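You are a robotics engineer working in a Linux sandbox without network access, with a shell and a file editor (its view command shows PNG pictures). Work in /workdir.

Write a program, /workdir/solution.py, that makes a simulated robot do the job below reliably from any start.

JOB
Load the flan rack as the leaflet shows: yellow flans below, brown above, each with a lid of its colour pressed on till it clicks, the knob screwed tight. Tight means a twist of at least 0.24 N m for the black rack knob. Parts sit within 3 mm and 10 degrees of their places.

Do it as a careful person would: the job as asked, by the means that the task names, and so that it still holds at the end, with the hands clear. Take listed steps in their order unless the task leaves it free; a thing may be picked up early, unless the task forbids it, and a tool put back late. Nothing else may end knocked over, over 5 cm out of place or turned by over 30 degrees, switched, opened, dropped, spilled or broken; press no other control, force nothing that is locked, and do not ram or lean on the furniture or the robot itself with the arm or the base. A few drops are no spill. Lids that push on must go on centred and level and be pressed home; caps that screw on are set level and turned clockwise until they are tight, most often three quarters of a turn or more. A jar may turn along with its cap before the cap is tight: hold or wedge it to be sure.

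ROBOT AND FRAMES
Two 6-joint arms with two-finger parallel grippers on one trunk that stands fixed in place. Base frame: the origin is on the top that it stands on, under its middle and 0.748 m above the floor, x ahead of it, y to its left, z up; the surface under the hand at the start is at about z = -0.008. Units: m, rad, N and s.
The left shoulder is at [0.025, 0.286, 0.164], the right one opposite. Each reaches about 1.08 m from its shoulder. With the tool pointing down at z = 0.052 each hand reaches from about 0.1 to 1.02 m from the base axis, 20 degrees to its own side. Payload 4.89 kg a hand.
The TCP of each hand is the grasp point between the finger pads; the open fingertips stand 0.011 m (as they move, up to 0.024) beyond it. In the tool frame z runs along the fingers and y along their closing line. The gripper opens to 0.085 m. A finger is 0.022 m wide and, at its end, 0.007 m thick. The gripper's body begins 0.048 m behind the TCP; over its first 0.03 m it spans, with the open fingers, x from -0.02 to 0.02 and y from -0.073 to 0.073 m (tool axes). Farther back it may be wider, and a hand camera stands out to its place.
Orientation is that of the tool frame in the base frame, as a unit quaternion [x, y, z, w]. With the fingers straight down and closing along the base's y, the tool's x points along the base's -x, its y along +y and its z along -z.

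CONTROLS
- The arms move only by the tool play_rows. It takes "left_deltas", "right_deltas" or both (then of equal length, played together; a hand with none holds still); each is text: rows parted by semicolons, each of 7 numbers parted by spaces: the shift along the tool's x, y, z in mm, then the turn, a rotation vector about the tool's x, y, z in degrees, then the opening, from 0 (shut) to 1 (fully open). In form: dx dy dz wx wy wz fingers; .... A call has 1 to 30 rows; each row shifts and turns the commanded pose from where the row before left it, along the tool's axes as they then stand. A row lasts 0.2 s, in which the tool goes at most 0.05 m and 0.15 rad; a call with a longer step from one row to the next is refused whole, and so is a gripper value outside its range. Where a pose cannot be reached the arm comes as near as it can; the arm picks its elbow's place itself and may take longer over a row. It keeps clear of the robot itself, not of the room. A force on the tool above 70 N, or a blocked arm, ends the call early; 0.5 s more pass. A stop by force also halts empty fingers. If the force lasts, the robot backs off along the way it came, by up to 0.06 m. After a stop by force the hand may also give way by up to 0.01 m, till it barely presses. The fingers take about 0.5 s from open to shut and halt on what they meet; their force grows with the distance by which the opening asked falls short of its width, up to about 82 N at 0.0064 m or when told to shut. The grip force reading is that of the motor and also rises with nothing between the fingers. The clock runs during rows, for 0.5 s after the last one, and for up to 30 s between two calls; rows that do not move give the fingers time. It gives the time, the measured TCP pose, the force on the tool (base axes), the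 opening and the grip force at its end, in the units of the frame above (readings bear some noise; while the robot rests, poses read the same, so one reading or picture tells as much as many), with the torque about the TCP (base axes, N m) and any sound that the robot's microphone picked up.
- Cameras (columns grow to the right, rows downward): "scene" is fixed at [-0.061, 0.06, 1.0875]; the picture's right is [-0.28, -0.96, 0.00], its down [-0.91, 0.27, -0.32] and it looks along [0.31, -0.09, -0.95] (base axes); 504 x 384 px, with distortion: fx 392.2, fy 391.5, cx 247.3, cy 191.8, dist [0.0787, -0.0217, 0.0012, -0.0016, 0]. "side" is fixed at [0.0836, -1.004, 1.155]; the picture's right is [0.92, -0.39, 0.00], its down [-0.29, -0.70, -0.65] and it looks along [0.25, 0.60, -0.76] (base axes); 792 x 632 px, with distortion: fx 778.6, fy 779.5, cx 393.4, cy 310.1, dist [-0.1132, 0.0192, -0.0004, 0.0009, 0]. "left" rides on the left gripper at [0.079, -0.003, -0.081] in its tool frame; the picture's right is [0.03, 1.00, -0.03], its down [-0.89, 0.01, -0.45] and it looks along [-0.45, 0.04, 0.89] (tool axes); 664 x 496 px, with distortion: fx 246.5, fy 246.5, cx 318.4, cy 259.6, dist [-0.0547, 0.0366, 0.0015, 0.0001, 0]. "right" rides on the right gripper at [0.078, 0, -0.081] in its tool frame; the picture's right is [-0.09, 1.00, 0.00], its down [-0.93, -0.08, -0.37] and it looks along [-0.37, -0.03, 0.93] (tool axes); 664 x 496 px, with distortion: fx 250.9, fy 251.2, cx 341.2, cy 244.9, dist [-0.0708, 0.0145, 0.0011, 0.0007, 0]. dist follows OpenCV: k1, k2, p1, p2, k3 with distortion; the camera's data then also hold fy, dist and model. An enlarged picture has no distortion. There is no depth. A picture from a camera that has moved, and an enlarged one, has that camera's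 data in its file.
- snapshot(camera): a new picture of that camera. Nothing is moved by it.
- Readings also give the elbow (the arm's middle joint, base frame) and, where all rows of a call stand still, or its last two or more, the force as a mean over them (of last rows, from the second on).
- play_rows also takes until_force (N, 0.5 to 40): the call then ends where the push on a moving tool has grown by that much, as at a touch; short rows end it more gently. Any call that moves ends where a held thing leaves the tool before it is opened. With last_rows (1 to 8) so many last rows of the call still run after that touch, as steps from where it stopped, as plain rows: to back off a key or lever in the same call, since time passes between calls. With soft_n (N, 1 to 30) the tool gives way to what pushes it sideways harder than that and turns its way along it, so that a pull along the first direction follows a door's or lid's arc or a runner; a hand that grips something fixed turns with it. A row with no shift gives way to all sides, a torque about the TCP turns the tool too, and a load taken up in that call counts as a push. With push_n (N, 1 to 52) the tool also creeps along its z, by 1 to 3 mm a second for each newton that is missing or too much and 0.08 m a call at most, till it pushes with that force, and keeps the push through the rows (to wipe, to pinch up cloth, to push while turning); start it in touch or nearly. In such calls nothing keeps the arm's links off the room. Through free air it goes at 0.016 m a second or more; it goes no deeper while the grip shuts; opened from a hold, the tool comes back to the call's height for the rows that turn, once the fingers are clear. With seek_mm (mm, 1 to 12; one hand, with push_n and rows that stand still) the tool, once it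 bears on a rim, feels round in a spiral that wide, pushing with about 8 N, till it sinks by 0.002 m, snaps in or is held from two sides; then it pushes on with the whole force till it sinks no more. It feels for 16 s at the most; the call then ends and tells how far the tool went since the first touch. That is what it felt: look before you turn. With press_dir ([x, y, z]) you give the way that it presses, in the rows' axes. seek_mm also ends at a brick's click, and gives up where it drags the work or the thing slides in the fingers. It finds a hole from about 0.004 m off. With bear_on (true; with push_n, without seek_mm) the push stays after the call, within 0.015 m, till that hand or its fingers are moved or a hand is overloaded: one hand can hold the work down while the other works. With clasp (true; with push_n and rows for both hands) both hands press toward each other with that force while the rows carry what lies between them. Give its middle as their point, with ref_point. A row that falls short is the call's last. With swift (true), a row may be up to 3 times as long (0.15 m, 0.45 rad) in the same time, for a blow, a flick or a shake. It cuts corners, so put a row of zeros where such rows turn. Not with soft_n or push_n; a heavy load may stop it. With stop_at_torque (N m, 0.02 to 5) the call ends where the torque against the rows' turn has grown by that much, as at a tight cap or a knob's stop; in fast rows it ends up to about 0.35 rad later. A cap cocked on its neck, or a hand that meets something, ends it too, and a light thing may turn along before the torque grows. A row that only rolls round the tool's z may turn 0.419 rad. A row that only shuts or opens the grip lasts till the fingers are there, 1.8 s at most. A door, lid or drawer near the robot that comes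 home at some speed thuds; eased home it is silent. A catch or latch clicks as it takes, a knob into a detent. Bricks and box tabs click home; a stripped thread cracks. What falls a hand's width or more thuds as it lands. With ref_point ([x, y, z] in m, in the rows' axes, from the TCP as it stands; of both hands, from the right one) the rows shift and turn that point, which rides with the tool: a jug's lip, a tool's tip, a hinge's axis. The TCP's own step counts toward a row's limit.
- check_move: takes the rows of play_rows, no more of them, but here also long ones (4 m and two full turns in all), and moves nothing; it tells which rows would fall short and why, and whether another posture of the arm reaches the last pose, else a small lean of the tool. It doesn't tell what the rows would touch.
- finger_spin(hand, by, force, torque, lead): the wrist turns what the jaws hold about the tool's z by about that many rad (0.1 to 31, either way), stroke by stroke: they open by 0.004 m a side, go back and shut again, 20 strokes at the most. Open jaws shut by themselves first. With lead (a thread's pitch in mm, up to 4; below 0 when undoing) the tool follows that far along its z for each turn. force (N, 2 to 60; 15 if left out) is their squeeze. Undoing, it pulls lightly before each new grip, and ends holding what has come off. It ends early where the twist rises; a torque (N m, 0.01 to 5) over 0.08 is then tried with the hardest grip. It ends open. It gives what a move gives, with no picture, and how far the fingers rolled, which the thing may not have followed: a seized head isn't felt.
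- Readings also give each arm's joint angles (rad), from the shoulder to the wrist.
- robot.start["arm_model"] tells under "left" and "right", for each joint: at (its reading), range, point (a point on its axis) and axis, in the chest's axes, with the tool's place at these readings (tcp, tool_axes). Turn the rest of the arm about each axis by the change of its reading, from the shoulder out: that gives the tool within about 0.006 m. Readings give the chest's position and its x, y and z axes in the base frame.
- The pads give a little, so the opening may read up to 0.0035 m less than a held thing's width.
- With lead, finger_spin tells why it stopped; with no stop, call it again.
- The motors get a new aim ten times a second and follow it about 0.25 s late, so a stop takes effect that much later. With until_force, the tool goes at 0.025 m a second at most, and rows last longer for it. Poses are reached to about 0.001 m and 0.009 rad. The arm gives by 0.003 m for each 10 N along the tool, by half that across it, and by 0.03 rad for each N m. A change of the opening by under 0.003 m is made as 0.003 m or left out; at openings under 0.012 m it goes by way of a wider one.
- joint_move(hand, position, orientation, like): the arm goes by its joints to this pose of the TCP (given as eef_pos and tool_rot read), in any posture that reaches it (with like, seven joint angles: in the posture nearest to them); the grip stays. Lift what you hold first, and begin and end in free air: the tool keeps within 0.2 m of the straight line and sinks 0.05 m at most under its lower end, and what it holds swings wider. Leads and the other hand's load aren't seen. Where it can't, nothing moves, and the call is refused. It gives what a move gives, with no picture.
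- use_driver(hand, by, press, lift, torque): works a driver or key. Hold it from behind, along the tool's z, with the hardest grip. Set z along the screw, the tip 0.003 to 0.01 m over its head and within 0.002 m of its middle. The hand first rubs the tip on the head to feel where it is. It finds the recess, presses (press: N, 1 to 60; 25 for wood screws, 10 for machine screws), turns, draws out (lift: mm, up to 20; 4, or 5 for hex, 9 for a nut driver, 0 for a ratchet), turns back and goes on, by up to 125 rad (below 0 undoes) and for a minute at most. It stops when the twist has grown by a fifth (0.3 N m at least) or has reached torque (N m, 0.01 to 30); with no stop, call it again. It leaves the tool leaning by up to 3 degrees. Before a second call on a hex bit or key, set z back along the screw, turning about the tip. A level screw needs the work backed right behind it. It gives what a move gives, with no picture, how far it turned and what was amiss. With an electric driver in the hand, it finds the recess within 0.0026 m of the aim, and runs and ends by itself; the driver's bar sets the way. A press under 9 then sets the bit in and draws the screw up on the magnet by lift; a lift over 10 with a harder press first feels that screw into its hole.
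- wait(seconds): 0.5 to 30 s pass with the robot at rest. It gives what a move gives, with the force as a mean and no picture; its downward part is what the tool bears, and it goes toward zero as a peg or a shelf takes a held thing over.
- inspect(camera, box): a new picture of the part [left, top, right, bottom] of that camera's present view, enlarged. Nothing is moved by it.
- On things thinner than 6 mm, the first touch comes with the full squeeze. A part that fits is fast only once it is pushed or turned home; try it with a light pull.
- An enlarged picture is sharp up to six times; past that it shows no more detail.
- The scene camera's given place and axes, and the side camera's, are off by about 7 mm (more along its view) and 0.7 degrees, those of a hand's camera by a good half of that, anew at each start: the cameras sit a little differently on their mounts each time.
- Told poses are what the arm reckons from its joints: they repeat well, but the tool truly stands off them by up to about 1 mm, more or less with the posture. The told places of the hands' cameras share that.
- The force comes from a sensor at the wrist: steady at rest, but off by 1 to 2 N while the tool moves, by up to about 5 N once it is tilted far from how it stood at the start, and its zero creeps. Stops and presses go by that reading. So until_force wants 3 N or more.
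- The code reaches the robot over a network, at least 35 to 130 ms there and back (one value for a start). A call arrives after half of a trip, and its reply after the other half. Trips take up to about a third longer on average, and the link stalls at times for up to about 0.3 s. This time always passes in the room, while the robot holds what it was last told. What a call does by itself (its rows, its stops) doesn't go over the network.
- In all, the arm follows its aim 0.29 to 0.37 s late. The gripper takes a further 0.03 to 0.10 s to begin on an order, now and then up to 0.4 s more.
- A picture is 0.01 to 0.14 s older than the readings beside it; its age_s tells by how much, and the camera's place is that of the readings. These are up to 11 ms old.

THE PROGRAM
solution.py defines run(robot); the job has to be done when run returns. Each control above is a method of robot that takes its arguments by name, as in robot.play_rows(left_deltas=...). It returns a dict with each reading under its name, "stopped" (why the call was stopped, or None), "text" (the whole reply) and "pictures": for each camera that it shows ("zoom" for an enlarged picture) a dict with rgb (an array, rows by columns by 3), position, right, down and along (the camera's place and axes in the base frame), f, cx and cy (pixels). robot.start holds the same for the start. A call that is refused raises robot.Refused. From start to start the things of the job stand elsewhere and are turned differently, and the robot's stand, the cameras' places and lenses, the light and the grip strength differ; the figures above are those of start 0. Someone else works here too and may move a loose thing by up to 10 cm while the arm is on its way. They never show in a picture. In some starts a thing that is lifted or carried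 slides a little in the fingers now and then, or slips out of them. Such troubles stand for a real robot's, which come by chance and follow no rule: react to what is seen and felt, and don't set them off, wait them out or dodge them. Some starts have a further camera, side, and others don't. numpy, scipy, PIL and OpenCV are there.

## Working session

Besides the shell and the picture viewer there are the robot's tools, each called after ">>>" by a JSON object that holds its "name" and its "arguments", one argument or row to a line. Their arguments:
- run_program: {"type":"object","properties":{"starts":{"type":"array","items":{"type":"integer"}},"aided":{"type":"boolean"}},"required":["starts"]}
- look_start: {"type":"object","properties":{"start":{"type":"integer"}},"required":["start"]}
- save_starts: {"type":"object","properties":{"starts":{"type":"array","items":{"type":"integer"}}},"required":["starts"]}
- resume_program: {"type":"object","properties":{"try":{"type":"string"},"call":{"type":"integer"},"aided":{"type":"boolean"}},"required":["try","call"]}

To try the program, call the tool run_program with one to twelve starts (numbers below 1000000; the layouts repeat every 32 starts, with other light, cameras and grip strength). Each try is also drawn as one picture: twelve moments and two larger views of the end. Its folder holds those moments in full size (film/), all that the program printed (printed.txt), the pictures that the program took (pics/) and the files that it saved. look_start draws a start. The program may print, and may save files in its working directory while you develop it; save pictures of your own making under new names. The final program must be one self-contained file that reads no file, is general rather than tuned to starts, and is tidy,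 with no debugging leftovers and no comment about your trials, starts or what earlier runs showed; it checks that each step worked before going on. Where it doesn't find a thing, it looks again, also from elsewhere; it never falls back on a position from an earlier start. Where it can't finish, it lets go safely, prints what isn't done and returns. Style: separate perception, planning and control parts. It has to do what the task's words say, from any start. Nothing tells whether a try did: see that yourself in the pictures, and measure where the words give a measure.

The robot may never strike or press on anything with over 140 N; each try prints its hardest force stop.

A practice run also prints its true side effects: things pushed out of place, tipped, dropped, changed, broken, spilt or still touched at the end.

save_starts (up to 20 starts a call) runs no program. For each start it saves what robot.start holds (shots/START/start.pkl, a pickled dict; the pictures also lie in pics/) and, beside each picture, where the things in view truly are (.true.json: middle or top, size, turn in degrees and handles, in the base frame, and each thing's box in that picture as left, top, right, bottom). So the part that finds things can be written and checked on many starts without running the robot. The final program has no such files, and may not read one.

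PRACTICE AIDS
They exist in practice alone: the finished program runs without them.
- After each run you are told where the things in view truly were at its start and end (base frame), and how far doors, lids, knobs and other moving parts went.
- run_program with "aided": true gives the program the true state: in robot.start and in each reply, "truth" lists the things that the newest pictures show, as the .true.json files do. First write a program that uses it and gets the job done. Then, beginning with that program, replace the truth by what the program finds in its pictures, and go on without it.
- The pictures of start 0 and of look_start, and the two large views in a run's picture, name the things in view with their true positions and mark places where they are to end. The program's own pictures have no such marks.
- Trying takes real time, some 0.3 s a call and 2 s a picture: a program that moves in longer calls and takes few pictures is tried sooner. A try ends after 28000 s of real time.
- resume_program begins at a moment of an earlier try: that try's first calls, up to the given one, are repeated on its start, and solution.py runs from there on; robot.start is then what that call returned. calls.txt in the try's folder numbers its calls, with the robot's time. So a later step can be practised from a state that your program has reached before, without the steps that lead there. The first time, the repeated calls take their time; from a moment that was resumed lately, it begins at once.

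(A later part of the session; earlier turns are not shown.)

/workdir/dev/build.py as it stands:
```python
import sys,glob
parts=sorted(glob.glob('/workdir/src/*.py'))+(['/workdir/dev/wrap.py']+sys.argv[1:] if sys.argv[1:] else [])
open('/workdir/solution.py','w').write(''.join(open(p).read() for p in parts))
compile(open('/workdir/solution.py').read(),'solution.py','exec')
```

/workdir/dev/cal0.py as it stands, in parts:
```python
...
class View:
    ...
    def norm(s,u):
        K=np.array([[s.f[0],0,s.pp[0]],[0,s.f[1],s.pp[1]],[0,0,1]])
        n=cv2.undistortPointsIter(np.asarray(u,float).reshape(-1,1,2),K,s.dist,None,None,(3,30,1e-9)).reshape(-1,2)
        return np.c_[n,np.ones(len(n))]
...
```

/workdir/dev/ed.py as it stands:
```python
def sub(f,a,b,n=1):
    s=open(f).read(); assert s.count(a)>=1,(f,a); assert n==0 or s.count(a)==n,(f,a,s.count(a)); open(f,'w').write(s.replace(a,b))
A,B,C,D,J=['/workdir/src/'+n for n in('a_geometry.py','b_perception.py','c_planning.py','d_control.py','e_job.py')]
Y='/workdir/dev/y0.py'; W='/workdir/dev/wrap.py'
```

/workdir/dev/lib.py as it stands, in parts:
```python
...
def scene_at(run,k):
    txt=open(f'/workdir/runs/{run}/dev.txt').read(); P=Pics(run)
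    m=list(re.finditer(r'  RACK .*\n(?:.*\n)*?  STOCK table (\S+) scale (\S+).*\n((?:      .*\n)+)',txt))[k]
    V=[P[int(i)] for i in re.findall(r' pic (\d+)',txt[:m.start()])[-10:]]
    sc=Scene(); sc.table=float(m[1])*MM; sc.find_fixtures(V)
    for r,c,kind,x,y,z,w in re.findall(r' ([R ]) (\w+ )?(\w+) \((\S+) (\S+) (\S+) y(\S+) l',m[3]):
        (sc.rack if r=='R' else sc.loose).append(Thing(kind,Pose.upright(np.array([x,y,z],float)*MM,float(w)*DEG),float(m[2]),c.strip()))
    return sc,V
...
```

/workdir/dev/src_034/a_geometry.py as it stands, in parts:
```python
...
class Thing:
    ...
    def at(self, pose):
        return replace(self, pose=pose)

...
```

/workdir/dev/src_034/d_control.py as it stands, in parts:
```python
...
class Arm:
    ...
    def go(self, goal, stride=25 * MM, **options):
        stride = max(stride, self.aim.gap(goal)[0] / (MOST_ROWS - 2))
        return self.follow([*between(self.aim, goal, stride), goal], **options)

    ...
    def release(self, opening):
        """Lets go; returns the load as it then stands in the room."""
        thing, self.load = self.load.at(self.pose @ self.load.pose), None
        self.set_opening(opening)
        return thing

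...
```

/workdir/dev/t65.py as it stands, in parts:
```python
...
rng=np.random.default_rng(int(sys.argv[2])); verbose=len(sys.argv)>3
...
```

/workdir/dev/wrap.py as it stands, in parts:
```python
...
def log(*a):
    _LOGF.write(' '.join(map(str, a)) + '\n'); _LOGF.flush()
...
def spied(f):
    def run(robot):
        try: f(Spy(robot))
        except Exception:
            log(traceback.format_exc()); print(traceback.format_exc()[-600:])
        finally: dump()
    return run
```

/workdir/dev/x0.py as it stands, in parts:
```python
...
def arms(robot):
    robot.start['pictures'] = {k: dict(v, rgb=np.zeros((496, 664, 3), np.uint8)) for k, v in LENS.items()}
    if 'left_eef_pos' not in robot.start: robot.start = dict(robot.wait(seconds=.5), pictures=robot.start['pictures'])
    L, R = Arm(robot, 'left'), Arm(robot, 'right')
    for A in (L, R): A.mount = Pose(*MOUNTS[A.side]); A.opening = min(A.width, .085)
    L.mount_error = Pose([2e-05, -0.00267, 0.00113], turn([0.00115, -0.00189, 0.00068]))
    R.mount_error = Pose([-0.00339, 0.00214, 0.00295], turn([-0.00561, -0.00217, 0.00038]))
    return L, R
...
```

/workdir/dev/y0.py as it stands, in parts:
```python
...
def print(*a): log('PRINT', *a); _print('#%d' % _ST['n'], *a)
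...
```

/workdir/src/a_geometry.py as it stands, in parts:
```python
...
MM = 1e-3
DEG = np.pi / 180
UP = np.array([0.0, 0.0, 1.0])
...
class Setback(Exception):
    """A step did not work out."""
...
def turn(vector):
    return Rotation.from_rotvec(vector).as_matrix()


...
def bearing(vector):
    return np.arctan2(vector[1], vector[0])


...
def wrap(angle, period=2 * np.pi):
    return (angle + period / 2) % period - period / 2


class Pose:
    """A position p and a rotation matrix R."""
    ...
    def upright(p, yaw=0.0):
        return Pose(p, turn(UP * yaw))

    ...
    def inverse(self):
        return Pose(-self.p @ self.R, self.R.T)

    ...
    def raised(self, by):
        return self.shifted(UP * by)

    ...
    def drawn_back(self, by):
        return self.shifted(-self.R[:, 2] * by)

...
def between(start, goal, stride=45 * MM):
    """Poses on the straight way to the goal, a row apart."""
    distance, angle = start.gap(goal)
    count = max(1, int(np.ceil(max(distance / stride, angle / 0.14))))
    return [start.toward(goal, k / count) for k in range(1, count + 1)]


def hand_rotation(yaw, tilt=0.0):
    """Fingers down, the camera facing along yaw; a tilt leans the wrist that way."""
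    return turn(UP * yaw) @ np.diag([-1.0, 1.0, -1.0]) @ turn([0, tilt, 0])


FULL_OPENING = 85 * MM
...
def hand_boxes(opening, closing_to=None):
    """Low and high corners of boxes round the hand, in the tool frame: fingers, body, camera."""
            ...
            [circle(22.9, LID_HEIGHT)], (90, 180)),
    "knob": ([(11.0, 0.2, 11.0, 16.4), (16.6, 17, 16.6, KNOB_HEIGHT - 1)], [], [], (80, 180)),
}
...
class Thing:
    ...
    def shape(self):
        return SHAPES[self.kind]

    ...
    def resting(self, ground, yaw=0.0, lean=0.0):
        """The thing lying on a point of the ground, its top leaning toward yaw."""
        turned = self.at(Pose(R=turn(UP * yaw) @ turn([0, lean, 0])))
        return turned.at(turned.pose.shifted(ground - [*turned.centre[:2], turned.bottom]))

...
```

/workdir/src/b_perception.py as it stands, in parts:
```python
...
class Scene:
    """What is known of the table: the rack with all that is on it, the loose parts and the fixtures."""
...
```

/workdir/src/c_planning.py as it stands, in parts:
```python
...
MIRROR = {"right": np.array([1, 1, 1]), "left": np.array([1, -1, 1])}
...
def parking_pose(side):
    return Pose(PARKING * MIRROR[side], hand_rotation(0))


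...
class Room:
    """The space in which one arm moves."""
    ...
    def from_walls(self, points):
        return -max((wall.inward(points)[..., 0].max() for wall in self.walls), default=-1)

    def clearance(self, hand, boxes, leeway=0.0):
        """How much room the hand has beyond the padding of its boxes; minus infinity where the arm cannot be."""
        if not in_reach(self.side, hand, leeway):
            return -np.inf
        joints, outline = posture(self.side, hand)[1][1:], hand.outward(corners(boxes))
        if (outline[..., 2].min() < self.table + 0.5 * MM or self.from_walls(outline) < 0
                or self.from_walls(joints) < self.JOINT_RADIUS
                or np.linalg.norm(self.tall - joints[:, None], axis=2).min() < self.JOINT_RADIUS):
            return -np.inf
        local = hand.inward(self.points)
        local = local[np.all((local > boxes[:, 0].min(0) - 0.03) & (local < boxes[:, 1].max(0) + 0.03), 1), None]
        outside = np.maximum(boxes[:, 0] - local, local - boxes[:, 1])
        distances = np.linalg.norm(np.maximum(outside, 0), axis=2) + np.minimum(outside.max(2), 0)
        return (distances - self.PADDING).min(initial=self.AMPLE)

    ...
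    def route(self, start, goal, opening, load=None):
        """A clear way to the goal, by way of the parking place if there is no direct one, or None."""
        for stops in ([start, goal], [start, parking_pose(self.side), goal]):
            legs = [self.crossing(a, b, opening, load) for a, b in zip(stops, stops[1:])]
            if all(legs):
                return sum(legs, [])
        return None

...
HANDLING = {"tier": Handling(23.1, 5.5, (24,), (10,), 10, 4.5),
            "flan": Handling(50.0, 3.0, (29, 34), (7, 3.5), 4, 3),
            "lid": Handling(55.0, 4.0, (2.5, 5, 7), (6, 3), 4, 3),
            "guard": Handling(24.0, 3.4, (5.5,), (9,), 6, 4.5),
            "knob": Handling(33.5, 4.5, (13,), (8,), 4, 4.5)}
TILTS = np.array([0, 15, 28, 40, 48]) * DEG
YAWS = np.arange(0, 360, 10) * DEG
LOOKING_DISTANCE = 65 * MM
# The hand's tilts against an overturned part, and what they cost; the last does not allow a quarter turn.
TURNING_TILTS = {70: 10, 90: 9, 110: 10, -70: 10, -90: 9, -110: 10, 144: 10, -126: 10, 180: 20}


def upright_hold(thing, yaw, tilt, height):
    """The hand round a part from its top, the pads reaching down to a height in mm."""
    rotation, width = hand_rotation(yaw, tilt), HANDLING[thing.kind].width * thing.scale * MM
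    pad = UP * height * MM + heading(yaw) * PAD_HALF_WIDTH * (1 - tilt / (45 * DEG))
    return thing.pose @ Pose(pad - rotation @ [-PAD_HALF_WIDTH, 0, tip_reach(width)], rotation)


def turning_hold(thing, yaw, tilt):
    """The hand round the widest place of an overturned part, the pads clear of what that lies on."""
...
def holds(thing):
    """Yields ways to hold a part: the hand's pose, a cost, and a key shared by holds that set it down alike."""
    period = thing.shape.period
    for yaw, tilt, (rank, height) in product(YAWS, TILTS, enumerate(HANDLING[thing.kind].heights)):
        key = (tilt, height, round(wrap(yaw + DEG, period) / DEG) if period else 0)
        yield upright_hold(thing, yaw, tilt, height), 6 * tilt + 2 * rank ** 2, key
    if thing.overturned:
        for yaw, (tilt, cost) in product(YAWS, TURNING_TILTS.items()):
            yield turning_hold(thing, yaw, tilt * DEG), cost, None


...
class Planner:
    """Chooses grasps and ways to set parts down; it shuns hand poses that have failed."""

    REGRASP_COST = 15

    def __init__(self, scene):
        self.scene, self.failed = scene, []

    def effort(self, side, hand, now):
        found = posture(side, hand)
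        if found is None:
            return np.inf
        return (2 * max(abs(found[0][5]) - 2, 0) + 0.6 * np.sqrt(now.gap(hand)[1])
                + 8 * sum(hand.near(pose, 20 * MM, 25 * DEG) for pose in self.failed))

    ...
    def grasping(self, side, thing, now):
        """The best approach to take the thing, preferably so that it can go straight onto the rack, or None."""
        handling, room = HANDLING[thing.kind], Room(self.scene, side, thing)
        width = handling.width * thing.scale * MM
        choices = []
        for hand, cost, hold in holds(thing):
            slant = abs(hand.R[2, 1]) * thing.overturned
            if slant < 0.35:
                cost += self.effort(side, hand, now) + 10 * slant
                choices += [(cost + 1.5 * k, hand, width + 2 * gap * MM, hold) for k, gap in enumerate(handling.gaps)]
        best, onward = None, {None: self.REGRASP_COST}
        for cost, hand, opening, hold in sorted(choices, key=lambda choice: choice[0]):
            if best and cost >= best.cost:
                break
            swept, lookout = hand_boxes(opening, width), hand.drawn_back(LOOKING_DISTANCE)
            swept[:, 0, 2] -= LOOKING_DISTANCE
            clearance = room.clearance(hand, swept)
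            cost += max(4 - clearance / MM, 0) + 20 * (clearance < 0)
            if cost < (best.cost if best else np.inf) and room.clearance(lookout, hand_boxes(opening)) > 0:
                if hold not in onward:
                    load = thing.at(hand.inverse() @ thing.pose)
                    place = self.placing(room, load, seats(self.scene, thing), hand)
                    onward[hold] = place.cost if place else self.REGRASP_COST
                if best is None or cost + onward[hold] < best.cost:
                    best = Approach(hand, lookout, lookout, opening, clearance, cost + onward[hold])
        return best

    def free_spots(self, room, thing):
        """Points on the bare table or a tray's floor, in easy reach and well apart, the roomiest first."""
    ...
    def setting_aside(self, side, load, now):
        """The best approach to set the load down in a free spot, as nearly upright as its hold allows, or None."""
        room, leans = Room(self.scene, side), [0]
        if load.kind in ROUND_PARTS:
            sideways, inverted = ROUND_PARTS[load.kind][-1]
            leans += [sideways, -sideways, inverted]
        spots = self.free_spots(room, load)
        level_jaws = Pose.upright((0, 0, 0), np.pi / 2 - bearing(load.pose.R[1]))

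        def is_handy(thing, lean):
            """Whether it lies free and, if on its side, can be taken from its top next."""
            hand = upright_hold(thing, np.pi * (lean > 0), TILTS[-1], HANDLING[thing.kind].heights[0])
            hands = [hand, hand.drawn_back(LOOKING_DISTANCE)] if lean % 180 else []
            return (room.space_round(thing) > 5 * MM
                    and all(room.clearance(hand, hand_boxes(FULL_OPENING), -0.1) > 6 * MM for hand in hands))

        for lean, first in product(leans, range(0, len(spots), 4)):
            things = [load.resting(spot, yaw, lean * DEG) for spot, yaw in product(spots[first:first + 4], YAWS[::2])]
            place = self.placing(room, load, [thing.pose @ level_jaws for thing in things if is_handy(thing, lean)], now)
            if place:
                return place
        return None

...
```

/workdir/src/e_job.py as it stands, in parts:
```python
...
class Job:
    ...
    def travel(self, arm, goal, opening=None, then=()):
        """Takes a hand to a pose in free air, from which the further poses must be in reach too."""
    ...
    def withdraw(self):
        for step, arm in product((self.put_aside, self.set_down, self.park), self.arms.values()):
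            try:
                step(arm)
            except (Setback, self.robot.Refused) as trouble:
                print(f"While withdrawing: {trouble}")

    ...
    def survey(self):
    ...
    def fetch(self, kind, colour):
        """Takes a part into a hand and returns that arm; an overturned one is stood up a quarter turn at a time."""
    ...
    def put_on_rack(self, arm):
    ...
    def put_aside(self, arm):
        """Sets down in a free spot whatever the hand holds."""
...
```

```bash
cd /workdir/dev && export OMP_NUM_THREADS=1 OPENBLAS_NUM_THREADS=1 && sed -i 's/(\[R \]) (\\w+ )?(\\w+)/([R ]) (yellow |brown |unknown )?([a-z]+)/' lib.py && timeout 500 python t65.py '034_start[34]*' 0 v
```

```text
36 lid r(170 -274 30 y-83 t-36) cl0 -> (423 -161 32 y80 t54)brown lid c(420 -180 26) az-100 l90 b-1.6; r(417 -199 32 y80 t-50) cl14 -> (421 -294 23 y80 t40)brown lid c(420 -300 4) az76 l0 b-1.6; OK 2s
36 flan l(334 402 40 y15 t15) cl7 -> (176 146 34 y20 t15)brown flan c(160 140 23) az20 l85 b-1.6; l(188 150 33 y-160 t-37) cl7 -> (496 193 50 y-120 t48)brown flan c(500 200 19) az139 l0 b-1.6; OK 2s
36 knob r(416 -39 26 y16 t-36) cl5 -> (413 -160 26 y-0 t-36)knob c(420 -160 13) az-2 l180 b-1.6; r(413 -160 26 y-0 t-36) cl12 -> (413 -160 26 y0 t-36)knob c(420 -160 13) az-18 l180 b-1.6; r(413 -160 26 y0 t-36) cl12 -> (413 -160 26 y-0 t-36)knob c(420 -160 13) az-45 l180 b-1.6; r(413 -160 26 y-0 t-36) cl12 -> (413 -160 26 y0 t-36)knob c(420 -160 13) az-84 l180 b-1.6; r(413 -160 26 y-0 t-36) cl12 -> (413 -160 26 y-0 t-36)knob c(420 -160 13) az-86 l180 b-1.6; r(413 -160 26 y-0 t-36) cl12 -> (413 -160 26 y0 t-36)knob c(420 -160 13) az-88 l180 b-1.6; 11s
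41 lid r(361 -251 31 y-31 t-36) cl9 -> (457 -119 33 y-100 t54)yellow lid c(460 -100 28) az80 l90 b0.2; l(463 -81 34 y-100 t-50) cl4 -> (519 234 25 y-100 t40)yellow lid c(520 240 6) az81 l0 b0.2; OK 3s
41 flan l(387 209 42 y39 t5) cl5 -> (509 211 36 y40 t5)yellow flan c(520 220 24) az-140 l85 b0.2; l(497 200 33 y40 t-45) cl10 -> (185 144 52 y40 t40)yellow flan c(180 140 21) az177 l0 b0.2; OK 3s
41 knob r(450 -3 28 y3 t-36) cl12 -> (457 -66 21 y100 t64)knob c(460 -80 17) az-80 l80 b0.2; r(464 -102 28 y100 t-40) cl9 -> (459 -132 38 y100 t40)knob c(460 -140 15) az106 l0 b0.2; OK 3s
44 lid r(323 -145 29 y-52 t-36) cl7 -> (417 -220 30 y100 t54)brown lid c(420 -240 24) az-80 l90 b-2.9; r(423 -258 31 y100 t-42) cl10 -> (419 -293 21 y100 t48)brown lid c(420 -300 3) az-36 l0 b-2.9; OK 2s
44 flan l(326 345 38 y-66 t-5) cl10 -> (478 127 32 y-100 t-5)brown flan c(480 140 21) az-100 l85 b-2.9; l(475 109 30 y80 t-45) cl8 -> (521 266 50 y80 t40)brown flan c(520 260 17) az-122 l0 b-2.9; OK 3s
44 knob r(416 -71 25 y1 t-36) cl10 -> (433 -140 25 y-0 t-36)knob c(440 -140 11) az-0 l180 b-2.9; r(433 -140 25 y-0 t-36) cl12 -> (433 -140 25 y-0 t-36)knob c(440 -140 11) az-0 l180 b-2.9; r(433 -140 25 y-0 t-36) cl12 -> (433 -140 25 y-0 t-36)knob c(440 -140 11) az-1 l180 b-2.9; r(433 -140 25 y-0 t-36) cl12 -> (433 -140 25 y-0 t-36)knob c(440 -140 11) az-1 l180 b-2.9; r(433 -140 25 y-0 t-36) cl12 -> (433 -140 25 y-0 t-36)knob c(440 -140 11) az-1 l180 b-2.9; r(433 -140 25 y-0 t-36) cl12 -> (433 -140 25 y0 t-36)knob c(440 -140 11) az-1 l180 b-2.9; 13s
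49 lid r(251 -286 20 y2 t54) cl9 -> (437 -157 26 y80 t-36)yellow lid c(440 -140 19) az80 l90 b-9.5; r(443 -122 25 y-100 t-42) cl3 -> (439 -133 14 y100 t48)yellow lid c(440 -140 -4) az101 l0 b-9.5; OK 2s
49 flan l(346 326 38 y83 t-37) cl5 -> (441 267 42 y80 t48)brown flan c(440 260 12) az92 l0 b-9.5; OK 1s
49 knob r(382 -68 20 y23 t-36) cl6 -> (443 -174 12 y-80 t64)knob c(440 -160 7) az100 l80 b-9.5; r(436 -139 19 y-80 t-40) cl14 -> (441 -168 29 y-80 t40)knob c(440 -160 5) az-85 l0 b-9.5; OK 2s
```

```bash
cd /workdir/dev && export OMP_NUM_THREADS=1 OPENBLAS_NUM_THREADS=1 && cat > e6.py <<'E'
from ed import *
sub(C,'''                or self.from_walls(joints) < self.JOINT_RADIUS
''','''                or joints[:, 2].min() < self.table + 0.11 or self.from_walls(joints) < self.JOINT_RADIUS
''')
sub(A,"[], [], (80, 180))","[], [], (90, 180))")
sub(C,'''            slant = abs(hand.R[2, 1]) * thing.overturned
            if slant < 0.35:
                cost += self.effort(side, hand, now) + 10 * slant
''','''            slant, camera_low = abs(hand.R[2, 1]) * thing.overturned, max(-hand.R[2, 0] - 0.6, 0)
            if slant < 0.35:
                cost += self.effort(side, hand, now) + 10 * slant + 25 * camera_low
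''')
E
python e6.py; timeout 500 python t65.py '03[34]_start[3456]*' 1 > o0.txt; grep -c OK o0.txt; grep -v "OK" o0.txt | cut -c1-200; grep "NO" o0.txt; awk -F';' '{print NF-1}' o0.txt | sort | uniq -c; shuf -n 8 o0.txt
cat > y2.py <<'E'

# dev: overturn parts on purpose and stand them up again
def _drill(robot):
    job = Job(robot); rng = np.random.default_rng(int(abs(robot.start['left_eef_pos'][0]) * 1e4))
    job.survey(); arm = job.fetch('tier', ''); job.put_on_rack(arm)
    for kind, colour in [('flan', 'yellow'), ('lid', 'brown'), ('knob', ''), ('lid', 'yellow')]:
        job.steps_left = lambda: [(kind, colour)]
        try:
            job.put_aside(arm); arm = job.fetch(kind, colour)
            goal = Pose(np.array([0.33, -0.25, 0]) * MIRROR[arm.side] + UP * rng.uniform(.09, .12), hand_rotation(0, (88 if kind == 'lid' else 65) * DEG))
            spot = job.planner.free_spots(Room(job.scene, arm.side), arm.load)[0]; goal.p[:2] = spot[:2] * [0.9, 1]
            for yaw in (180, 150, 120, 90, 0):
                goal.R = hand_rotation(yaw * DEG * -MIRROR[arm.side][1], (88 if kind == 'lid' else 65) * DEG)
                if Room(job.scene, arm.side).route(arm.aim, goal, .055, arm.load): break
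            job.travel(arm, goal)
            if kind == 'lid': arm.go(arm.aim.raised(.06)); arm.go(arm.aim @ Pose(R=turn([0, 20 * DEG, 0])), until_force=8)
            log('DROP', arm.release(FULL_OPENING)); arm.go(Pose(arm.aim.p + UP * .08, hand_rotation(yaw * DEG * -MIRROR[arm.side][1], 30 * DEG)))
        except Setback as e: print('drop failed', e)
        for k in range(3):
            try:
                for a in job.arms.values(): job.put_aside(a)
                job.survey()
                things = [t for t in job.scene.loose if t.kind == kind]
                if len(things) < Scene.PARTS[kind]: raise Setback('missing')
                far = lambda t: min(np.linalg.norm(t.centre - p) for p in job.scene.first_places)
                for t in things:
                    if far(t) < .01 and kind != 'knob': t.colour = 'other'
                arm = job.fetch(kind, colour); job.put_aside(arm); print(kind, 'upright'); break
            except Setback as e: print('Setback', e)
        else: continue
        if kind == 'lid': job.survey()
    job.withdraw()
run = spied(_drill)
E
cd .. && python dev/build.py dev/y0.py dev/y2.py
```

```text
64
38 knob rt-36) cl7 -> t-36)l180; rt-36) cl11 -> t-36)l180; rt-36) cl11 -> t-36)l180; rt-36) cl11 -> t-36)l180; rt-36) cl11 -> t-36)l180; rt-36) cl11 -> t-36)l180; 12s
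42 knob rt-36) cl14 -> t-36)l180; rt-36) cl8 -> t-36)l180; rt-36) cl8 -> t-36)l180; rt-36) cl8 -> t-36)l180; rt-36) cl8 -> t-36)l180; rt-36) cl8 -> t-36)l180; 12s
51 knob rt-36) cl12 -> t-36)l180; rt-36) cl12 -> t-36)l180; rt-36) cl12 -> t-36)l180; rt-36) cl12 -> t-36)l180; rt-36) cl12 -> t-36)l180; rt-36) cl12 -> t-36)l180; 12s
36 knob rt-36) cl5 -> t-36)l180; rt-36) cl12 -> t-36)l180; rt-36) cl12 -> t-36)l180; rt-36) cl12 -> t-36)l180; rt-36) cl12 -> t-36)l180; rt-36) cl12 -> t-36)l180; 10s
49 lid rt54) cl4 -> t-36)l90; rt0) cl20 -> t0)l90; rt0) cl20 -> t0)l90; rt0) cl20 -> t0)l90; rt0) cl20 -> t0)l90; rt0) cl20 -> t0)l90; 5s
52 knob rt-36) cl5 -> t-36)l180; rt-36) cl12 -> t-36)l180; rt-36) cl12 -> t-36)l180; rt-36) cl12 -> t-36)l180; rt-36) cl12 -> t-36)l180; rt-36) cl12 -> t-36)l180; 10s
53 knob rt-36) cl7 -> t-36)l180; rt-36) cl15 -> t-36)l180; rt-36) cl15 -> t-36)l180; rt-36) cl15 -> t-36)l180; rt-36) cl15 -> t-36)l180; rt-36) cl15 -> t-36)l180; 11s
55 knob rt-36) cl5 -> t-36)l180; rt-36) cl9 -> t-36)l180; rt-36) cl9 -> t-36)l180; rt-36) cl9 -> t-36)l180; rt-36) cl9 -> t-36)l180; rt-36) cl9 -> t-36)l180; 10s
      9 1
     55 2
      8 6
47 flan lt5) cl9 -> t5)l85; lt-37) cl7 -> t48)l0; OK 2s
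44 knob rt-36) cl10 -> t54)l90; lt-42) cl11 -> t48)l0; OK 2s
62 lid rt-36) cl7 -> t54)l90; rt-42) cl12 -> t48)l0; OK 2s
56 flan rt-37) cl0 -> t48)l0; OK 1s
35 knob rt-36) cl11 -> t54)l90; rt-42) cl11 -> t48)l0; OK 2s
56 lid rt54) cl6 -> t-36)l90; rt-42) cl7 -> t48)l0; OK 2s
61 knob rt-36) cl4 -> t54)l90; rt-42) cl9 -> t48)l0; OK 2s
45 flan lt5) cl10 -> t5)l85; lt-37) cl7 -> t48)l0; OK 3s
```

```bash
cd /workdir/dev && export OMP_NUM_THREADS=1 OPENBLAS_NUM_THREADS=1 && cat > e7.py <<'E'
from ed import *
sub(C,'''    period = thing.shape.period
    for yaw, tilt, (rank, height) in product(YAWS, TILTS, enumerate(HANDLING[thing.kind].heights)):
        key = (tilt, height, round(wrap(yaw + DEG, period) / DEG) if period else 0)
        yield upright_hold(thing, yaw, tilt, height), 6 * tilt + 2 * rank ** 2, key
    if thing.overturned:
        for yaw, (tilt, cost) in product(YAWS, TURNING_TILTS.items()):
            yield turning_hold(thing, yaw, tilt * DEG), cost, None
''','''    period, heights = thing.shape.period, HANDLING[thing.kind].heights
    for yaw in YAWS:
        if thing.overturned:
            yield from ((upright_hold(thing, yaw, tilt, heights[0]), 0, None) for tilt in (*TILTS[-2:], RAISING_TILT))
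            yield from ((turning_hold(thing, yaw, tilt * DEG), cost, None) for tilt, cost in TURNING_TILTS.items())
        else:
            for tilt, (rank, height) in product(TILTS, enumerate(heights)):
                key = (tilt, height, round(wrap(yaw + DEG, period) / DEG) if period else 0)
                yield upright_hold(thing, yaw, tilt, height), 6 * tilt + 2 * rank ** 2, key
''')
sub(C,'''# The hand's tilts against an overturned part, and what they cost; the last does not allow a quarter turn.
TURNING_TILTS = {70: 10, 90: 9, 110: 10, -70: 10, -90: 9, -110: 10, 144: 10, -126: 10, 180: 20}
''','''# The hand's tilts against an overturned part: to stand it up, and (with their costs) to lay it on its side or move it.
RAISING_TILT = 54 * DEG
TURNING_TILTS = {144: 8, -126: 8, 90: 12, -90: 12, 70: 13, -70: 13, 110: 13, -110: 13, 180: 18}
''')
sub(C,'np.pi * (lean > 0), TILTS[-1],','np.pi * (lean > 0), RAISING_TILT,')
sub(C,'''            hands = [hand, hand.drawn_back(LOOKING_DISTANCE)] if lean % 180 else []''','''            hands = [hand, *between(hand, hand.drawn_back(LOOKING_DISTANCE), 25 * MM)] if lean % 180 else []''')
sub(C,"{None: self.REGRASP_COST}","{None: 0}")
sub(C,"else self.REGRASP_COST","else 15")
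sub(C,"    REGRASP_COST = 15\n\n","")
E
python e7.py; timeout 500 python t65.py '03[34]_start[3456]*' 1 > o0.txt; grep -c OK o0.txt; grep -v "OK" o0.txt | cut -c1-200; grep "NO" o0.txt; awk -F';' '{print NF-1}' o0.txt | sort | uniq -c; shuf -n 6 o0.txt
```

```text
69
52 knob rt-36) cl5 -> t-36)l180; rt-36) cl12 -> t-36)l180; rt-36) cl12 -> t-36)l180; rt-36) cl12 -> t-36)l180; rt-36) cl12 -> t-36)l180; rt-36) cl12 -> t-36)l180; 10s
53 knob rt-36) cl7 -> t-36)l180; rt-36) cl15 -> t-36)l180; rt-36) cl15 -> t-36)l180; rt-36) cl15 -> t-36)l180; rt-36) cl15 -> t-36)l180; rt-36) cl15 -> t-36)l180; 13s
55 knob rt-36) cl5 -> t-36)l180; rt-36) cl9 -> t-36)l180; rt-36) cl9 -> t-36)l180; rt-36) cl9 -> t-36)l180; rt-36) cl9 -> t-36)l180; rt-36) cl9 -> t-36)l180; 11s
33 knob rt-36) cl7 -> t54)l90 NOROUTE2; rt-36) cl16 -> t54)l0; OK 11s
60 knob rt-36) cl6 -> t54)l90 NOROUTE2; rt-36) cl14 -> t54)l0; OK 11s
      9 1
     60 2
      3 6
62 lid rt-36) cl7 -> t54)l90; rt-36) cl14 -> t54)l0; OK 2s
61 flan lt5) cl6 -> t5)l85; lt-31) cl9 -> t54)l0; OK 2s
47 lid rt-36) cl2 -> t54)l90; rt-36) cl11 -> t54)l0; OK 2s
52 lid rt54) cl4 -> t-36)l90; rt-36) cl6 -> t54)l0; OK 1s
49 lid rt54) cl4 -> t-36)l90; rt-36) cl7 -> t54)l0; OK 1s
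46 flan lt5) cl12 -> t5)l85; lt-31) cl11 -> t54)l0; OK 2s
```

```bash
cd /workdir/dev && export OMP_NUM_THREADS=1 OPENBLAS_NUM_THREADS=1 && cat > t66.py <<'E'
from lib import *
sc,V=scene_at('034_start52',0); pl=Planner(sc); t=[t for t in sc.loose if t.kind=='knob'][0]; t.pose=t.resting(t.pose.p,0,np.pi).pose
g=pl.grasping('right',t,parking_pose('right')); load=t.at(g.hand.inverse()@t.pose); sc.loose.remove(t); room=Room(sc,'right')
lj=Pose.upright((0,0,0),np.pi/2-bearing(load.pose.R[1]))
for spot in pl.free_spots(room,load)[:6]:
    o=[]
    for yaw in YAWS[::2]:
        th=load.resting(spot,yaw,np.pi/2); h=th.pose@lj@load.pose.inverse()
        if h.R[2,2]>0: th=load.resting(spot,yaw,-np.pi/2); h=th.pose@lj@load.pose.inverse(); n=upright_hold(th,0,RAISING_TILT,13)
        else: n=upright_hold(th,np.pi,RAISING_TILT,13)
        c=lambda h,l=0:'%.0f'%(room.clearance(h,hand_boxes(.05),l)/MM)
        o.append('/'.join([c(h),c(h.raised(.013).drawn_back(.065)),c(n,-.1),c(n.drawn_back(.065),-.1)]).replace('-inf','x'))
    print(spot/MM,*o)
E
python t66.py
```

```text
[ 400.  -220.    -1.4] x/x/x/x x/x/x/x x/x/x/x x/x/x/x -13/1/x/20 0/20/14/x 3/20/x/x 2/20/x/x x/20/x/x x/x/x/x x/x/x/x x/x/x/x x/x/-14/-10 2/x/-5/11 x/x/5/20 x/x/11/20 x/x/10/20 x/x/x/x
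[380.  -80.   -1.4] x/x/14/20 x/x/14/x x/x/x/x x/x/x/x 5/20/10/20 3/20/8/20 x/7/1/6 x/-35/x/x 2/4/x/x x/20/x/x x/x/x/x x/x/x/x x/x/x/x 3/x/18/20 0/13/14/20 -9/-12/9/18 x/x/8/-21 x/x/13/20
[ 400.  -140.    -1.4] x/x/11/x x/x/x/x x/x/x/x x/x/x/x -9/9/8/20 5/20/-6/20 x/-1/-16/-5 x/-3/x/x 5/20/x/x x/20/x/x x/x/x/x x/x/x/x x/x/-12/-3 2/20/-3/19 -11/x/13/20 x/x/14/20 x/x/11/20 x/x/11/20
[ 400.  -280.    -1.4] x/x/x/x x/x/x/x x/x/x/x x/x/x/x -3/-5/x/x 3/20/x/x 2/20/x/x 2/20/x/x x/x/x/x x/x/x/x x/x/x/x x/x/x/x x/x/-18/-8 x/x/10/9 x/x/9/20 x/x/4/20 x/x/x/20 x/x/x/x
[ 200.  -160.     4.6] 11/20/x/x 4/20/x/x 3/20/x/x 3/20/x/x x/-17/x/x 4/20/x/x x/x/x/x x/x/13/20 x/x/15/20 x/x/x/x x/x/x/x x/x/x/x x/x/x/x x/x/4/-4 x/x/13/20 x/x/15/x 3/20/x/x 10/20/x/x
[420.  -40.   -1.4] x/x/-0/20 x/x/1/20 x/x/8/20 x/x/10/20 -13/2/-4/20 1/20/-13/-3 x/20/x/-18 x/-1/x/x x/-27/x/x x/13/x/x x/20/x/x x/x/x/x x/x/x/x -10/14/-8/12 -22/-14/4/20 x/x/15/20 x/x/7/15 x/x/0/-11
```

```bash
cd /workdir/dev && export OMP_NUM_THREADS=1 OPENBLAS_NUM_THREADS=1 && python - <<'E'
from ed import *
sub(C,"spots[first:first + 4], YAWS[::2])","spots[first:first + 4], YAWS)")
sub(C,"hand_boxes(FULL_OPENING), -0.1) > 6 * MM","hand_boxes(70 * MM), -0.05) > 4 * MM")
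E
timeout 500 python t65.py '03[34]_start[3456]*' 1 > o0.txt; grep -c OK o0.txt; grep -v "OK" o0.txt | cut -c1-200; grep "NO" o0.txt; awk -F';' '{print NF-1}' o0.txt | sort | uniq -c; cd .. && python dev/build.py dev/y0.py dev/y2.py
```

```text
72
45 lid rt54) cl4 -> t-36)l90; lt-36) cl9 -> t54)l0 NOROUTE2; OK 9s
55 lid rt54) cl4 -> t-36)l90; rt-36) cl5 -> t54)l0 NOROUTE2; OK 10s
56 lid rt54) cl6 -> t-36)l90; rt-36) cl7 -> t54)l0 NOROUTE2; OK 11s
      9 1
     63 2
```

>>> {"name": "run_program", "arguments": {
  "starts": [2,12,26]
}}

```text
start 2: the program ran to its end; ended at 1490 s after 741 calls; force stops 0; side effects: none; picture: runs/035_start2/film.png
truly, at the start (base frame, m): rack foot middle [0.268, -0.108, 0.073], turned -3.0 degrees; three-cup tier middle [0.58, 0.148, 0.025], turned -167.0 degrees; three-cup tier middle [0.467, -0.438, 0.025], turned -112.0 degrees; egg flan middle [0.368, 0.042, 0.024], turned -70.0 degrees; egg flan middle [0.305, 0.106, 0.024], turned -132.0 degrees; egg flan middle [0.27, 0.049, 0.024], turned 115.0 degrees; coffee flan middle [0.395, 0.213, 0.024], turned 125.0 degrees; coffee flan middle [0.28, 0.23, 0.024], turned -39.0 degrees; coffee flan middle [0.378, 0.136, 0.024], turned 10.0 degrees; spoked lid guard middle [0.455, -0.071, 0.006], turned -100.0 degrees; yellow flan lid middle [0.305, -0.449, 0.009], turned 134.0 degrees; yellow flan lid middle [0.223, -0.364, 0.009], turned -101.0 degrees; yellow flan lid middle [0.31, -0.29, 0.009], turned -58.0 degrees; brown flan lid middle [0.205, -0.471, 0.009], turned 4.0 degrees; brown flan lid middle [0.297, -0.379, 0.009], turned 114.0 degrees; brown flan lid middle [0.212, -0.264, 0.009], turned 51.0 degrees
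truly, at the end (base frame, m): rack foot middle [0.268, -0.108, 0.073], turned -3.0 degrees; three-cup tier middle [0.58, 0.148, 0.025], turned -167.0 degrees; three-cup tier middle [0.278, -0.113, 0.037], turned -123.0 degrees; egg flan middle [0.44, -0.42, 0.018], turned -34.0 degrees; egg flan middle [0.305, 0.106, 0.024], turned -132.0 degrees; egg flan middle [0.27, 0.049, 0.024], turned 115.0 degrees; coffee flan middle [0.395, 0.213, 0.024], turned 125.0 degrees; coffee flan middle [0.28, 0.23, 0.024], turned -39.0 degrees; coffee flan middle [0.378, 0.136, 0.024], turned 10.0 degrees; spoked lid guard middle [0.455, -0.071, 0.006], turned -100.0 degrees; yellow flan lid middle [0.305, -0.449, 0.009], turned 134.0 degrees; yellow flan lid middle [0.485, 0.09, 0.003], turned -1.0 degrees; yellow flan lid middle [0.31, -0.29, 0.009], turned -58.0 degrees; brown flan lid middle [0.203, -0.468, 0.009], turned 2.0 degrees; brown flan lid middle [0.297, -0.379, 0.009], turned 114.0 degrees; brown flan lid middle [0.188, 0.156, 0.003], turned -170.0 degrees
#170 flan upright
#269 Setback the brown lid is not where it was
#344 Setback the brown lid is not where it was
#401 Setback the left arm finds no clear way
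#495 knob upright
#584 Setback the yellow lid is not where it was
#660 Setback the yellow lid is not where it was
#739 Setback the yellow lid is not where it was

start 12: the program ran to its end; ended at 1028 s after 506 calls; force stops 0; side effects: none; picture: runs/035_start12/film.png
truly, at the start (base frame, m): rack foot middle [0.283, 0.006, 0.07], turned -97.0 degrees; three-cup tier middle [0.598, 0.3, 0.024], turned 161.0 degrees; three-cup tier middle [0.529, -0.397, 0.024], turned -165.0 degrees; egg flan middle [0.421, 0.344, 0.023], turned 69.0 degrees; egg flan middle [0.298, 0.256, 0.023], turned -98.0 degrees; egg flan middle [0.371, 0.163, 0.023], turned -98.0 degrees; coffee flan middle [0.32, 0.356, 0.023], turned 175.0 degrees; coffee flan middle [0.396, 0.236, 0.023], turned 0.0 degrees; coffee flan middle [0.287, 0.174, 0.023], turned -98.0 degrees; spoked lid guard middle [0.44, 0.023, 0.006], turned 178.0 degrees; yellow flan lid middle [0.209, -0.338, 0.013], turned -47.0 degrees; yellow flan lid middle [0.314, -0.232, 0.009], turned -98.0 degrees; yellow flan lid middle [0.242, -0.138, 0.009], turned -98.0 degrees; brown flan lid middle [0.303, -0.314, 0.009], turned -98.0 degrees; brown flan lid middle [0.223, -0.203, 0.009], turned -136.0 degrees; brown flan lid middle [0.325, -0.149, 0.009], turned -98.0 degrees
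truly, at the end (base frame, m): rack foot middle [0.283, 0.006, 0.07], turned -97.0 degrees; three-cup tier middle [0.277, -0.004, 0.035], turned 143.0 degrees; three-cup tier middle [0.529, -0.397, 0.024], turned -165.0 degrees; egg flan middle [0.421, 0.344, 0.023], turned 69.0 degrees; egg flan middle [0.16, 0.14, 0.018], turned -67.0 degrees; egg flan middle [0.371, 0.163, 0.023], turned -98.0 degrees; coffee flan middle [0.32, 0.356, 0.023], turned 175.0 degrees; coffee flan middle [0.396, 0.236, 0.023], turned 0.0 degrees; coffee flan middle [0.287, 0.174, 0.023], turned -98.0 degrees; spoked lid guard middle [0.44, 0.023, 0.006], turned 178.0 degrees; yellow flan lid middle [0.44, -0.12, 0.003], turned -47.0 degrees; yellow flan lid middle [0.314, -0.232, 0.009], turned -98.0 degrees; yellow flan lid middle [0.241, -0.138, 0.009], turned -98.0 degrees; brown flan lid middle [0.42, -0.3, 0.003], turned -98.0 degrees; brown flan lid middle [0.223, -0.203, 0.009], turned -136.0 degrees; brown flan lid middle [0.308, -0.156, 0.009], turned -99.0 degrees
#145 flan upright
#156 drop failed the right arm finds no clear way
#222 lid upright
#376 knob upright
#391 drop failed the right arm finds no clear way
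#457 lid upright

start 26: the program ran to its end; ended at 1364 s after 678 calls; force stops 0; side effects: none; picture: runs/035_start26/film.png
truly, at the start (base frame, m): rack foot middle [0.313, 0.053, 0.067], turned -99.0 degrees; three-cup tier middle [0.547, 0.35, 0.022], turned -40.0 degrees; three-cup tier middle [0.557, -0.333, 0.022], turned 3.0 degrees; egg flan middle [0.348, 0.182, 0.022], turned -91.0 degrees; egg flan middle [0.269, 0.266, 0.022], turned 29.0 degrees; egg flan middle [0.247, 0.385, 0.022], turned 127.0 degrees; coffee flan middle [0.369, 0.335, 0.022], turned 33.0 degrees; coffee flan middle [0.366, 0.27, 0.022], turned -81.0 degrees; coffee flan middle [0.271, 0.196, 0.022], turned 132.0 degrees; spoked lid guard middle [0.45, 0.113, 0.004], turned -93.0 degrees; yellow flan lid middle [0.175, -0.322, 0.001], turned 88.0 degrees; yellow flan lid middle [0.365, -0.119, 0.007], turned 124.0 degrees; yellow flan lid middle [0.359, -0.321, 0.007], turned -135.0 degrees; brown flan lid middle [0.249, -0.156, 0.007], turned 25.0 degrees; brown flan lid middle [0.258, -0.237, 0.007], turned -133.0 degrees; brown flan lid middle [0.34, -0.243, 0.007], turned -27.0 degrees
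truly, at the end (base frame, m): rack foot middle [0.313, 0.053, 0.067], turned -99.0 degrees; three-cup tier middle [0.547, 0.35, 0.022], turned -40.0 degrees; three-cup tier middle [0.309, 0.063, 0.033], turned 26.0 degrees; egg flan middle [0.348, 0.182, 0.022], turned -91.0 degrees; egg flan middle [0.269, 0.266, 0.022], turned 29.0 degrees; egg flan middle [0.16, 0.08, 0.016], turned 138.0 degrees; coffee flan middle [0.369, 0.335, 0.022], turned 33.0 degrees; coffee flan middle [0.366, 0.27, 0.022], turned -81.0 degrees; coffee flan middle [0.271, 0.196, 0.022], turned 132.0 degrees; spoked lid guard middle [0.45, 0.113, 0.004], turned -93.0 degrees; yellow flan lid middle [0.438, 0.004, 0.001], turned 121.0 degrees; yellow flan lid middle [0.365, -0.119, 0.007], turned 124.0 degrees; yellow flan lid middle [0.359, -0.321, 0.007], turned -135.0 degrees; brown flan lid middle [0.249, -0.156, 0.007], turned 25.0 degrees; brown flan lid middle [0.465, -0.217, 0.001], turned -85.0 degrees; brown flan lid middle [0.34, -0.243, 0.007], turned -27.0 degrees
#147 flan upright
#234 Setback the brown lid is not where it was
#303 Setback the brown lid is not where it was
#373 Setback the brown lid is not where it was
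#378 drop failed the brown lid is not where it was
#442 knob upright
#529 Setback the yellow lid is not where it was
#602 Setback the yellow lid is not where it was
#676 Setback the yellow lid is not where it was
```

```bash
cd /workdir && f=runs/035_start26/dev.txt; grep -n "DROP\|OVERT\|PRINT\|== PICK\|aside\|overturned" $f | cut -c1-150 | sed -n 3,62p
```

```text
103:DROP yellow flan
164:== PICK yellow flan left (86.9 81.0 -4.1 y-0.0 l0.0) cpu 57
177:    aside (159.8 80.0 45.8 y-160.0 t0.2) yellow flan c(160.0 80.0 15.8) az14 l0 b-4.1 s0.69 cl 20.0 cpu 58
181:PRINT flan upright
185:== PICK brown lid right (258.1 -236.3 1.9 y-0.0 l0.0) cpu 62
202:DROP brown lid
259:== PICK brown lid right (165.0 -19.4 -4.1 y-0.0 l0.0) cpu 96
266:    overturned brown lid c(164.3 -19.7 1.3) az163 l180 b-4.4 s0.83 moved [-0.33  0.   -0.19]
271:    overturned brown lid c(164.9 -19.7 1.3) az172 l176 b-5.9 s0.63 moved [ 0.66 -0.    0.08]
276:    overturned brown lid c(164.0 -19.9 1.2) az104 l180 b-4.5 s0.85 moved [-0.92 -0.21 -0.15]
279:    aside (463.0 -218.4 31.0 y99.9 t-35.2) brown lid c(460.0 -200.0 22.5) az100 l90 b-4.1 s0.71 cl 8.0 cpu 100
285:== PICK brown lid right (461.2 -205.7 22.9 y90.5 l90.1) cpu 100
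289:PRINT Setback the brown lid is not where it was
344:== PICK brown lid right (447.1 -184.5 -4.1 y-0.0 l0.0) cpu 127
351:    overturned brown lid c(447.1 -184.8 1.4) az161 l180 b-4.2 s0.85 moved [-0.45  0.03 -0.01]
356:    overturned brown lid c(447.2 -184.9 1.4) az170 l180 b-4.1 s0.77 moved [ 0.14 -0.17 -0.01]
360:    overturned brown lid c(446.8 -184.9 1.5) az174 l179 b-4.3 s0.71 moved [-0.35  0.06  0.09]
364:    aside (457.0 -180.6 28.2 y100.0 t53.9) brown lid c(460.0 -200.0 22.5) az-80 l90 b-4.1 s0.64 cl 3.3 cpu 134
369:== PICK brown lid right (459.3 -194.0 22.0 y99.9 l90.0) cpu 134
373:PRINT Setback the brown lid is not where it was
428:== PICK brown lid right (462.6 -216.8 -4.1 y-0.0 l0.0) cpu 161
435:    overturned brown lid c(462.8 -217.3 1.4) az137 l180 b-4.3 s0.86 moved [-0.41  0.02 -0.1 ]
440:    overturned brown lid c(462.6 -217.3 1.4) az-179 l180 b-4.2 s0.79 moved [-0.21  0.02  0.06]
444:    overturned brown lid c(462.5 -217.3 1.9) az176 l180 b-3.8 s0.73 moved [-0.07 -0.07  0.46]
449:    aside (456.5 -180.6 27.5 y100.1 t53.8) brown lid c(460.0 -200.0 22.3) az-80 l90 b-4.1 s0.65 cl 2.6 cpu 168
454:== PICK brown lid right (458.8 -194.3 23.5 y99.6 l89.9) cpu 168
458:PRINT Setback the brown lid is not where it was
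461:== PICK knob left (412.8 -29.9 -4.1 y-0.0 l0.0) cpu 169
466:PRINT drop failed the brown lid is not where it was
524:== PICK knob right (413.0 -30.0 -4.1 y-0.0 l0.0) cpu 194
537:    aside (479.9 -319.9 32.7 y-0.0 t0.1) knob c(480.0 -320.0 9.6) az-0 l0 b-4.1 s0.80 cl 20.0 cpu 195
541:PRINT knob upright
546:== PICK yellow lid right (175.9 -321.8 -4.1 y-0.0 l0.0) cpu 199
563:DROP yellow lid
620:== PICK yellow lid right (184.4 -19.5 -4.1 y0.0 l0.0) cpu 243
627:    overturned yellow lid c(183.0 -20.0 1.5) az135 l180 b-4.0 s0.81 moved [-0.47 -0.    0.03]
632:    overturned yellow lid c(182.9 -20.3 1.7) az-129 l180 b-3.9 s0.81 moved [-0.15 -0.3   0.17]
636:    overturned yellow lid c(182.6 -20.3 1.5) az-143 l180 b-4.2 s0.73 moved [-0.32  0.01 -0.19]
640:    aside (440.4 -40.4 28.8 y-89.9 t53.6) yellow lid c(440.0 -20.0 22.6) az90 l90 b-4.1 s0.67 cl 13.4 cpu 250
647:== PICK yellow lid left (440.3 -25.1 22.1 y-50.0 l89.8) cpu 251
652:PRINT Setback the yellow lid is not where it was
709:== PICK yellow lid right (440.9 3.0 -4.1 y0.0 l0.0) cpu 279
716:    overturned yellow lid c(441.4 2.5 1.6) az-167 l180 b-4.0 s0.83 moved [-0.53  0.02  0.14]
721:    overturned yellow lid c(441.4 2.6 1.6) az-141 l180 b-4.1 s0.74 moved [-0.03  0.15 -0.06]
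726:    overturned yellow lid c(441.1 2.5 1.7) az-168 l180 b-4.0 s0.73 moved [-0.28 -0.14  0.17]
730:    aside (443.2 -39.7 28.1 y-80.2 t53.6) yellow lid c(440.0 -20.0 22.5) az100 l90 b-4.1 s0.57 cl 8.3 cpu 286
736:== PICK yellow lid left (441.1 -24.8 22.3 y-59.8 l90.1) cpu 286
741:PRINT Setback the yellow lid is not where it was
798:== PICK yellow lid right (438.3 4.7 -4.1 y-0.0 l0.0) cpu 312
805:    overturned yellow lid c(438.3 3.9 1.6) az179 l180 b-4.1 s0.84 moved [-0.52  0.02  0.1 ]
810:    overturned yellow lid c(438.5 4.2 1.5) az-144 l180 b-4.1 s0.75 moved [ 0.23  0.28 -0.11]
814:    overturned yellow lid c(438.0 4.2 1.6) az-169 l180 b-4.1 s0.72 moved [-0.51 -0.01  0.17]
819:    aside (443.3 -40.3 28.7 y-80.1 t53.9) yellow lid c(440.0 -20.0 22.5) az100 l90 b-4.1 s0.55 cl 8.0 cpu 319
825:== PICK yellow lid left (441.5 -25.0 22.1 y-59.8 l90.2) cpu 319
830:PRINT Setback the yellow lid is not where it was
```

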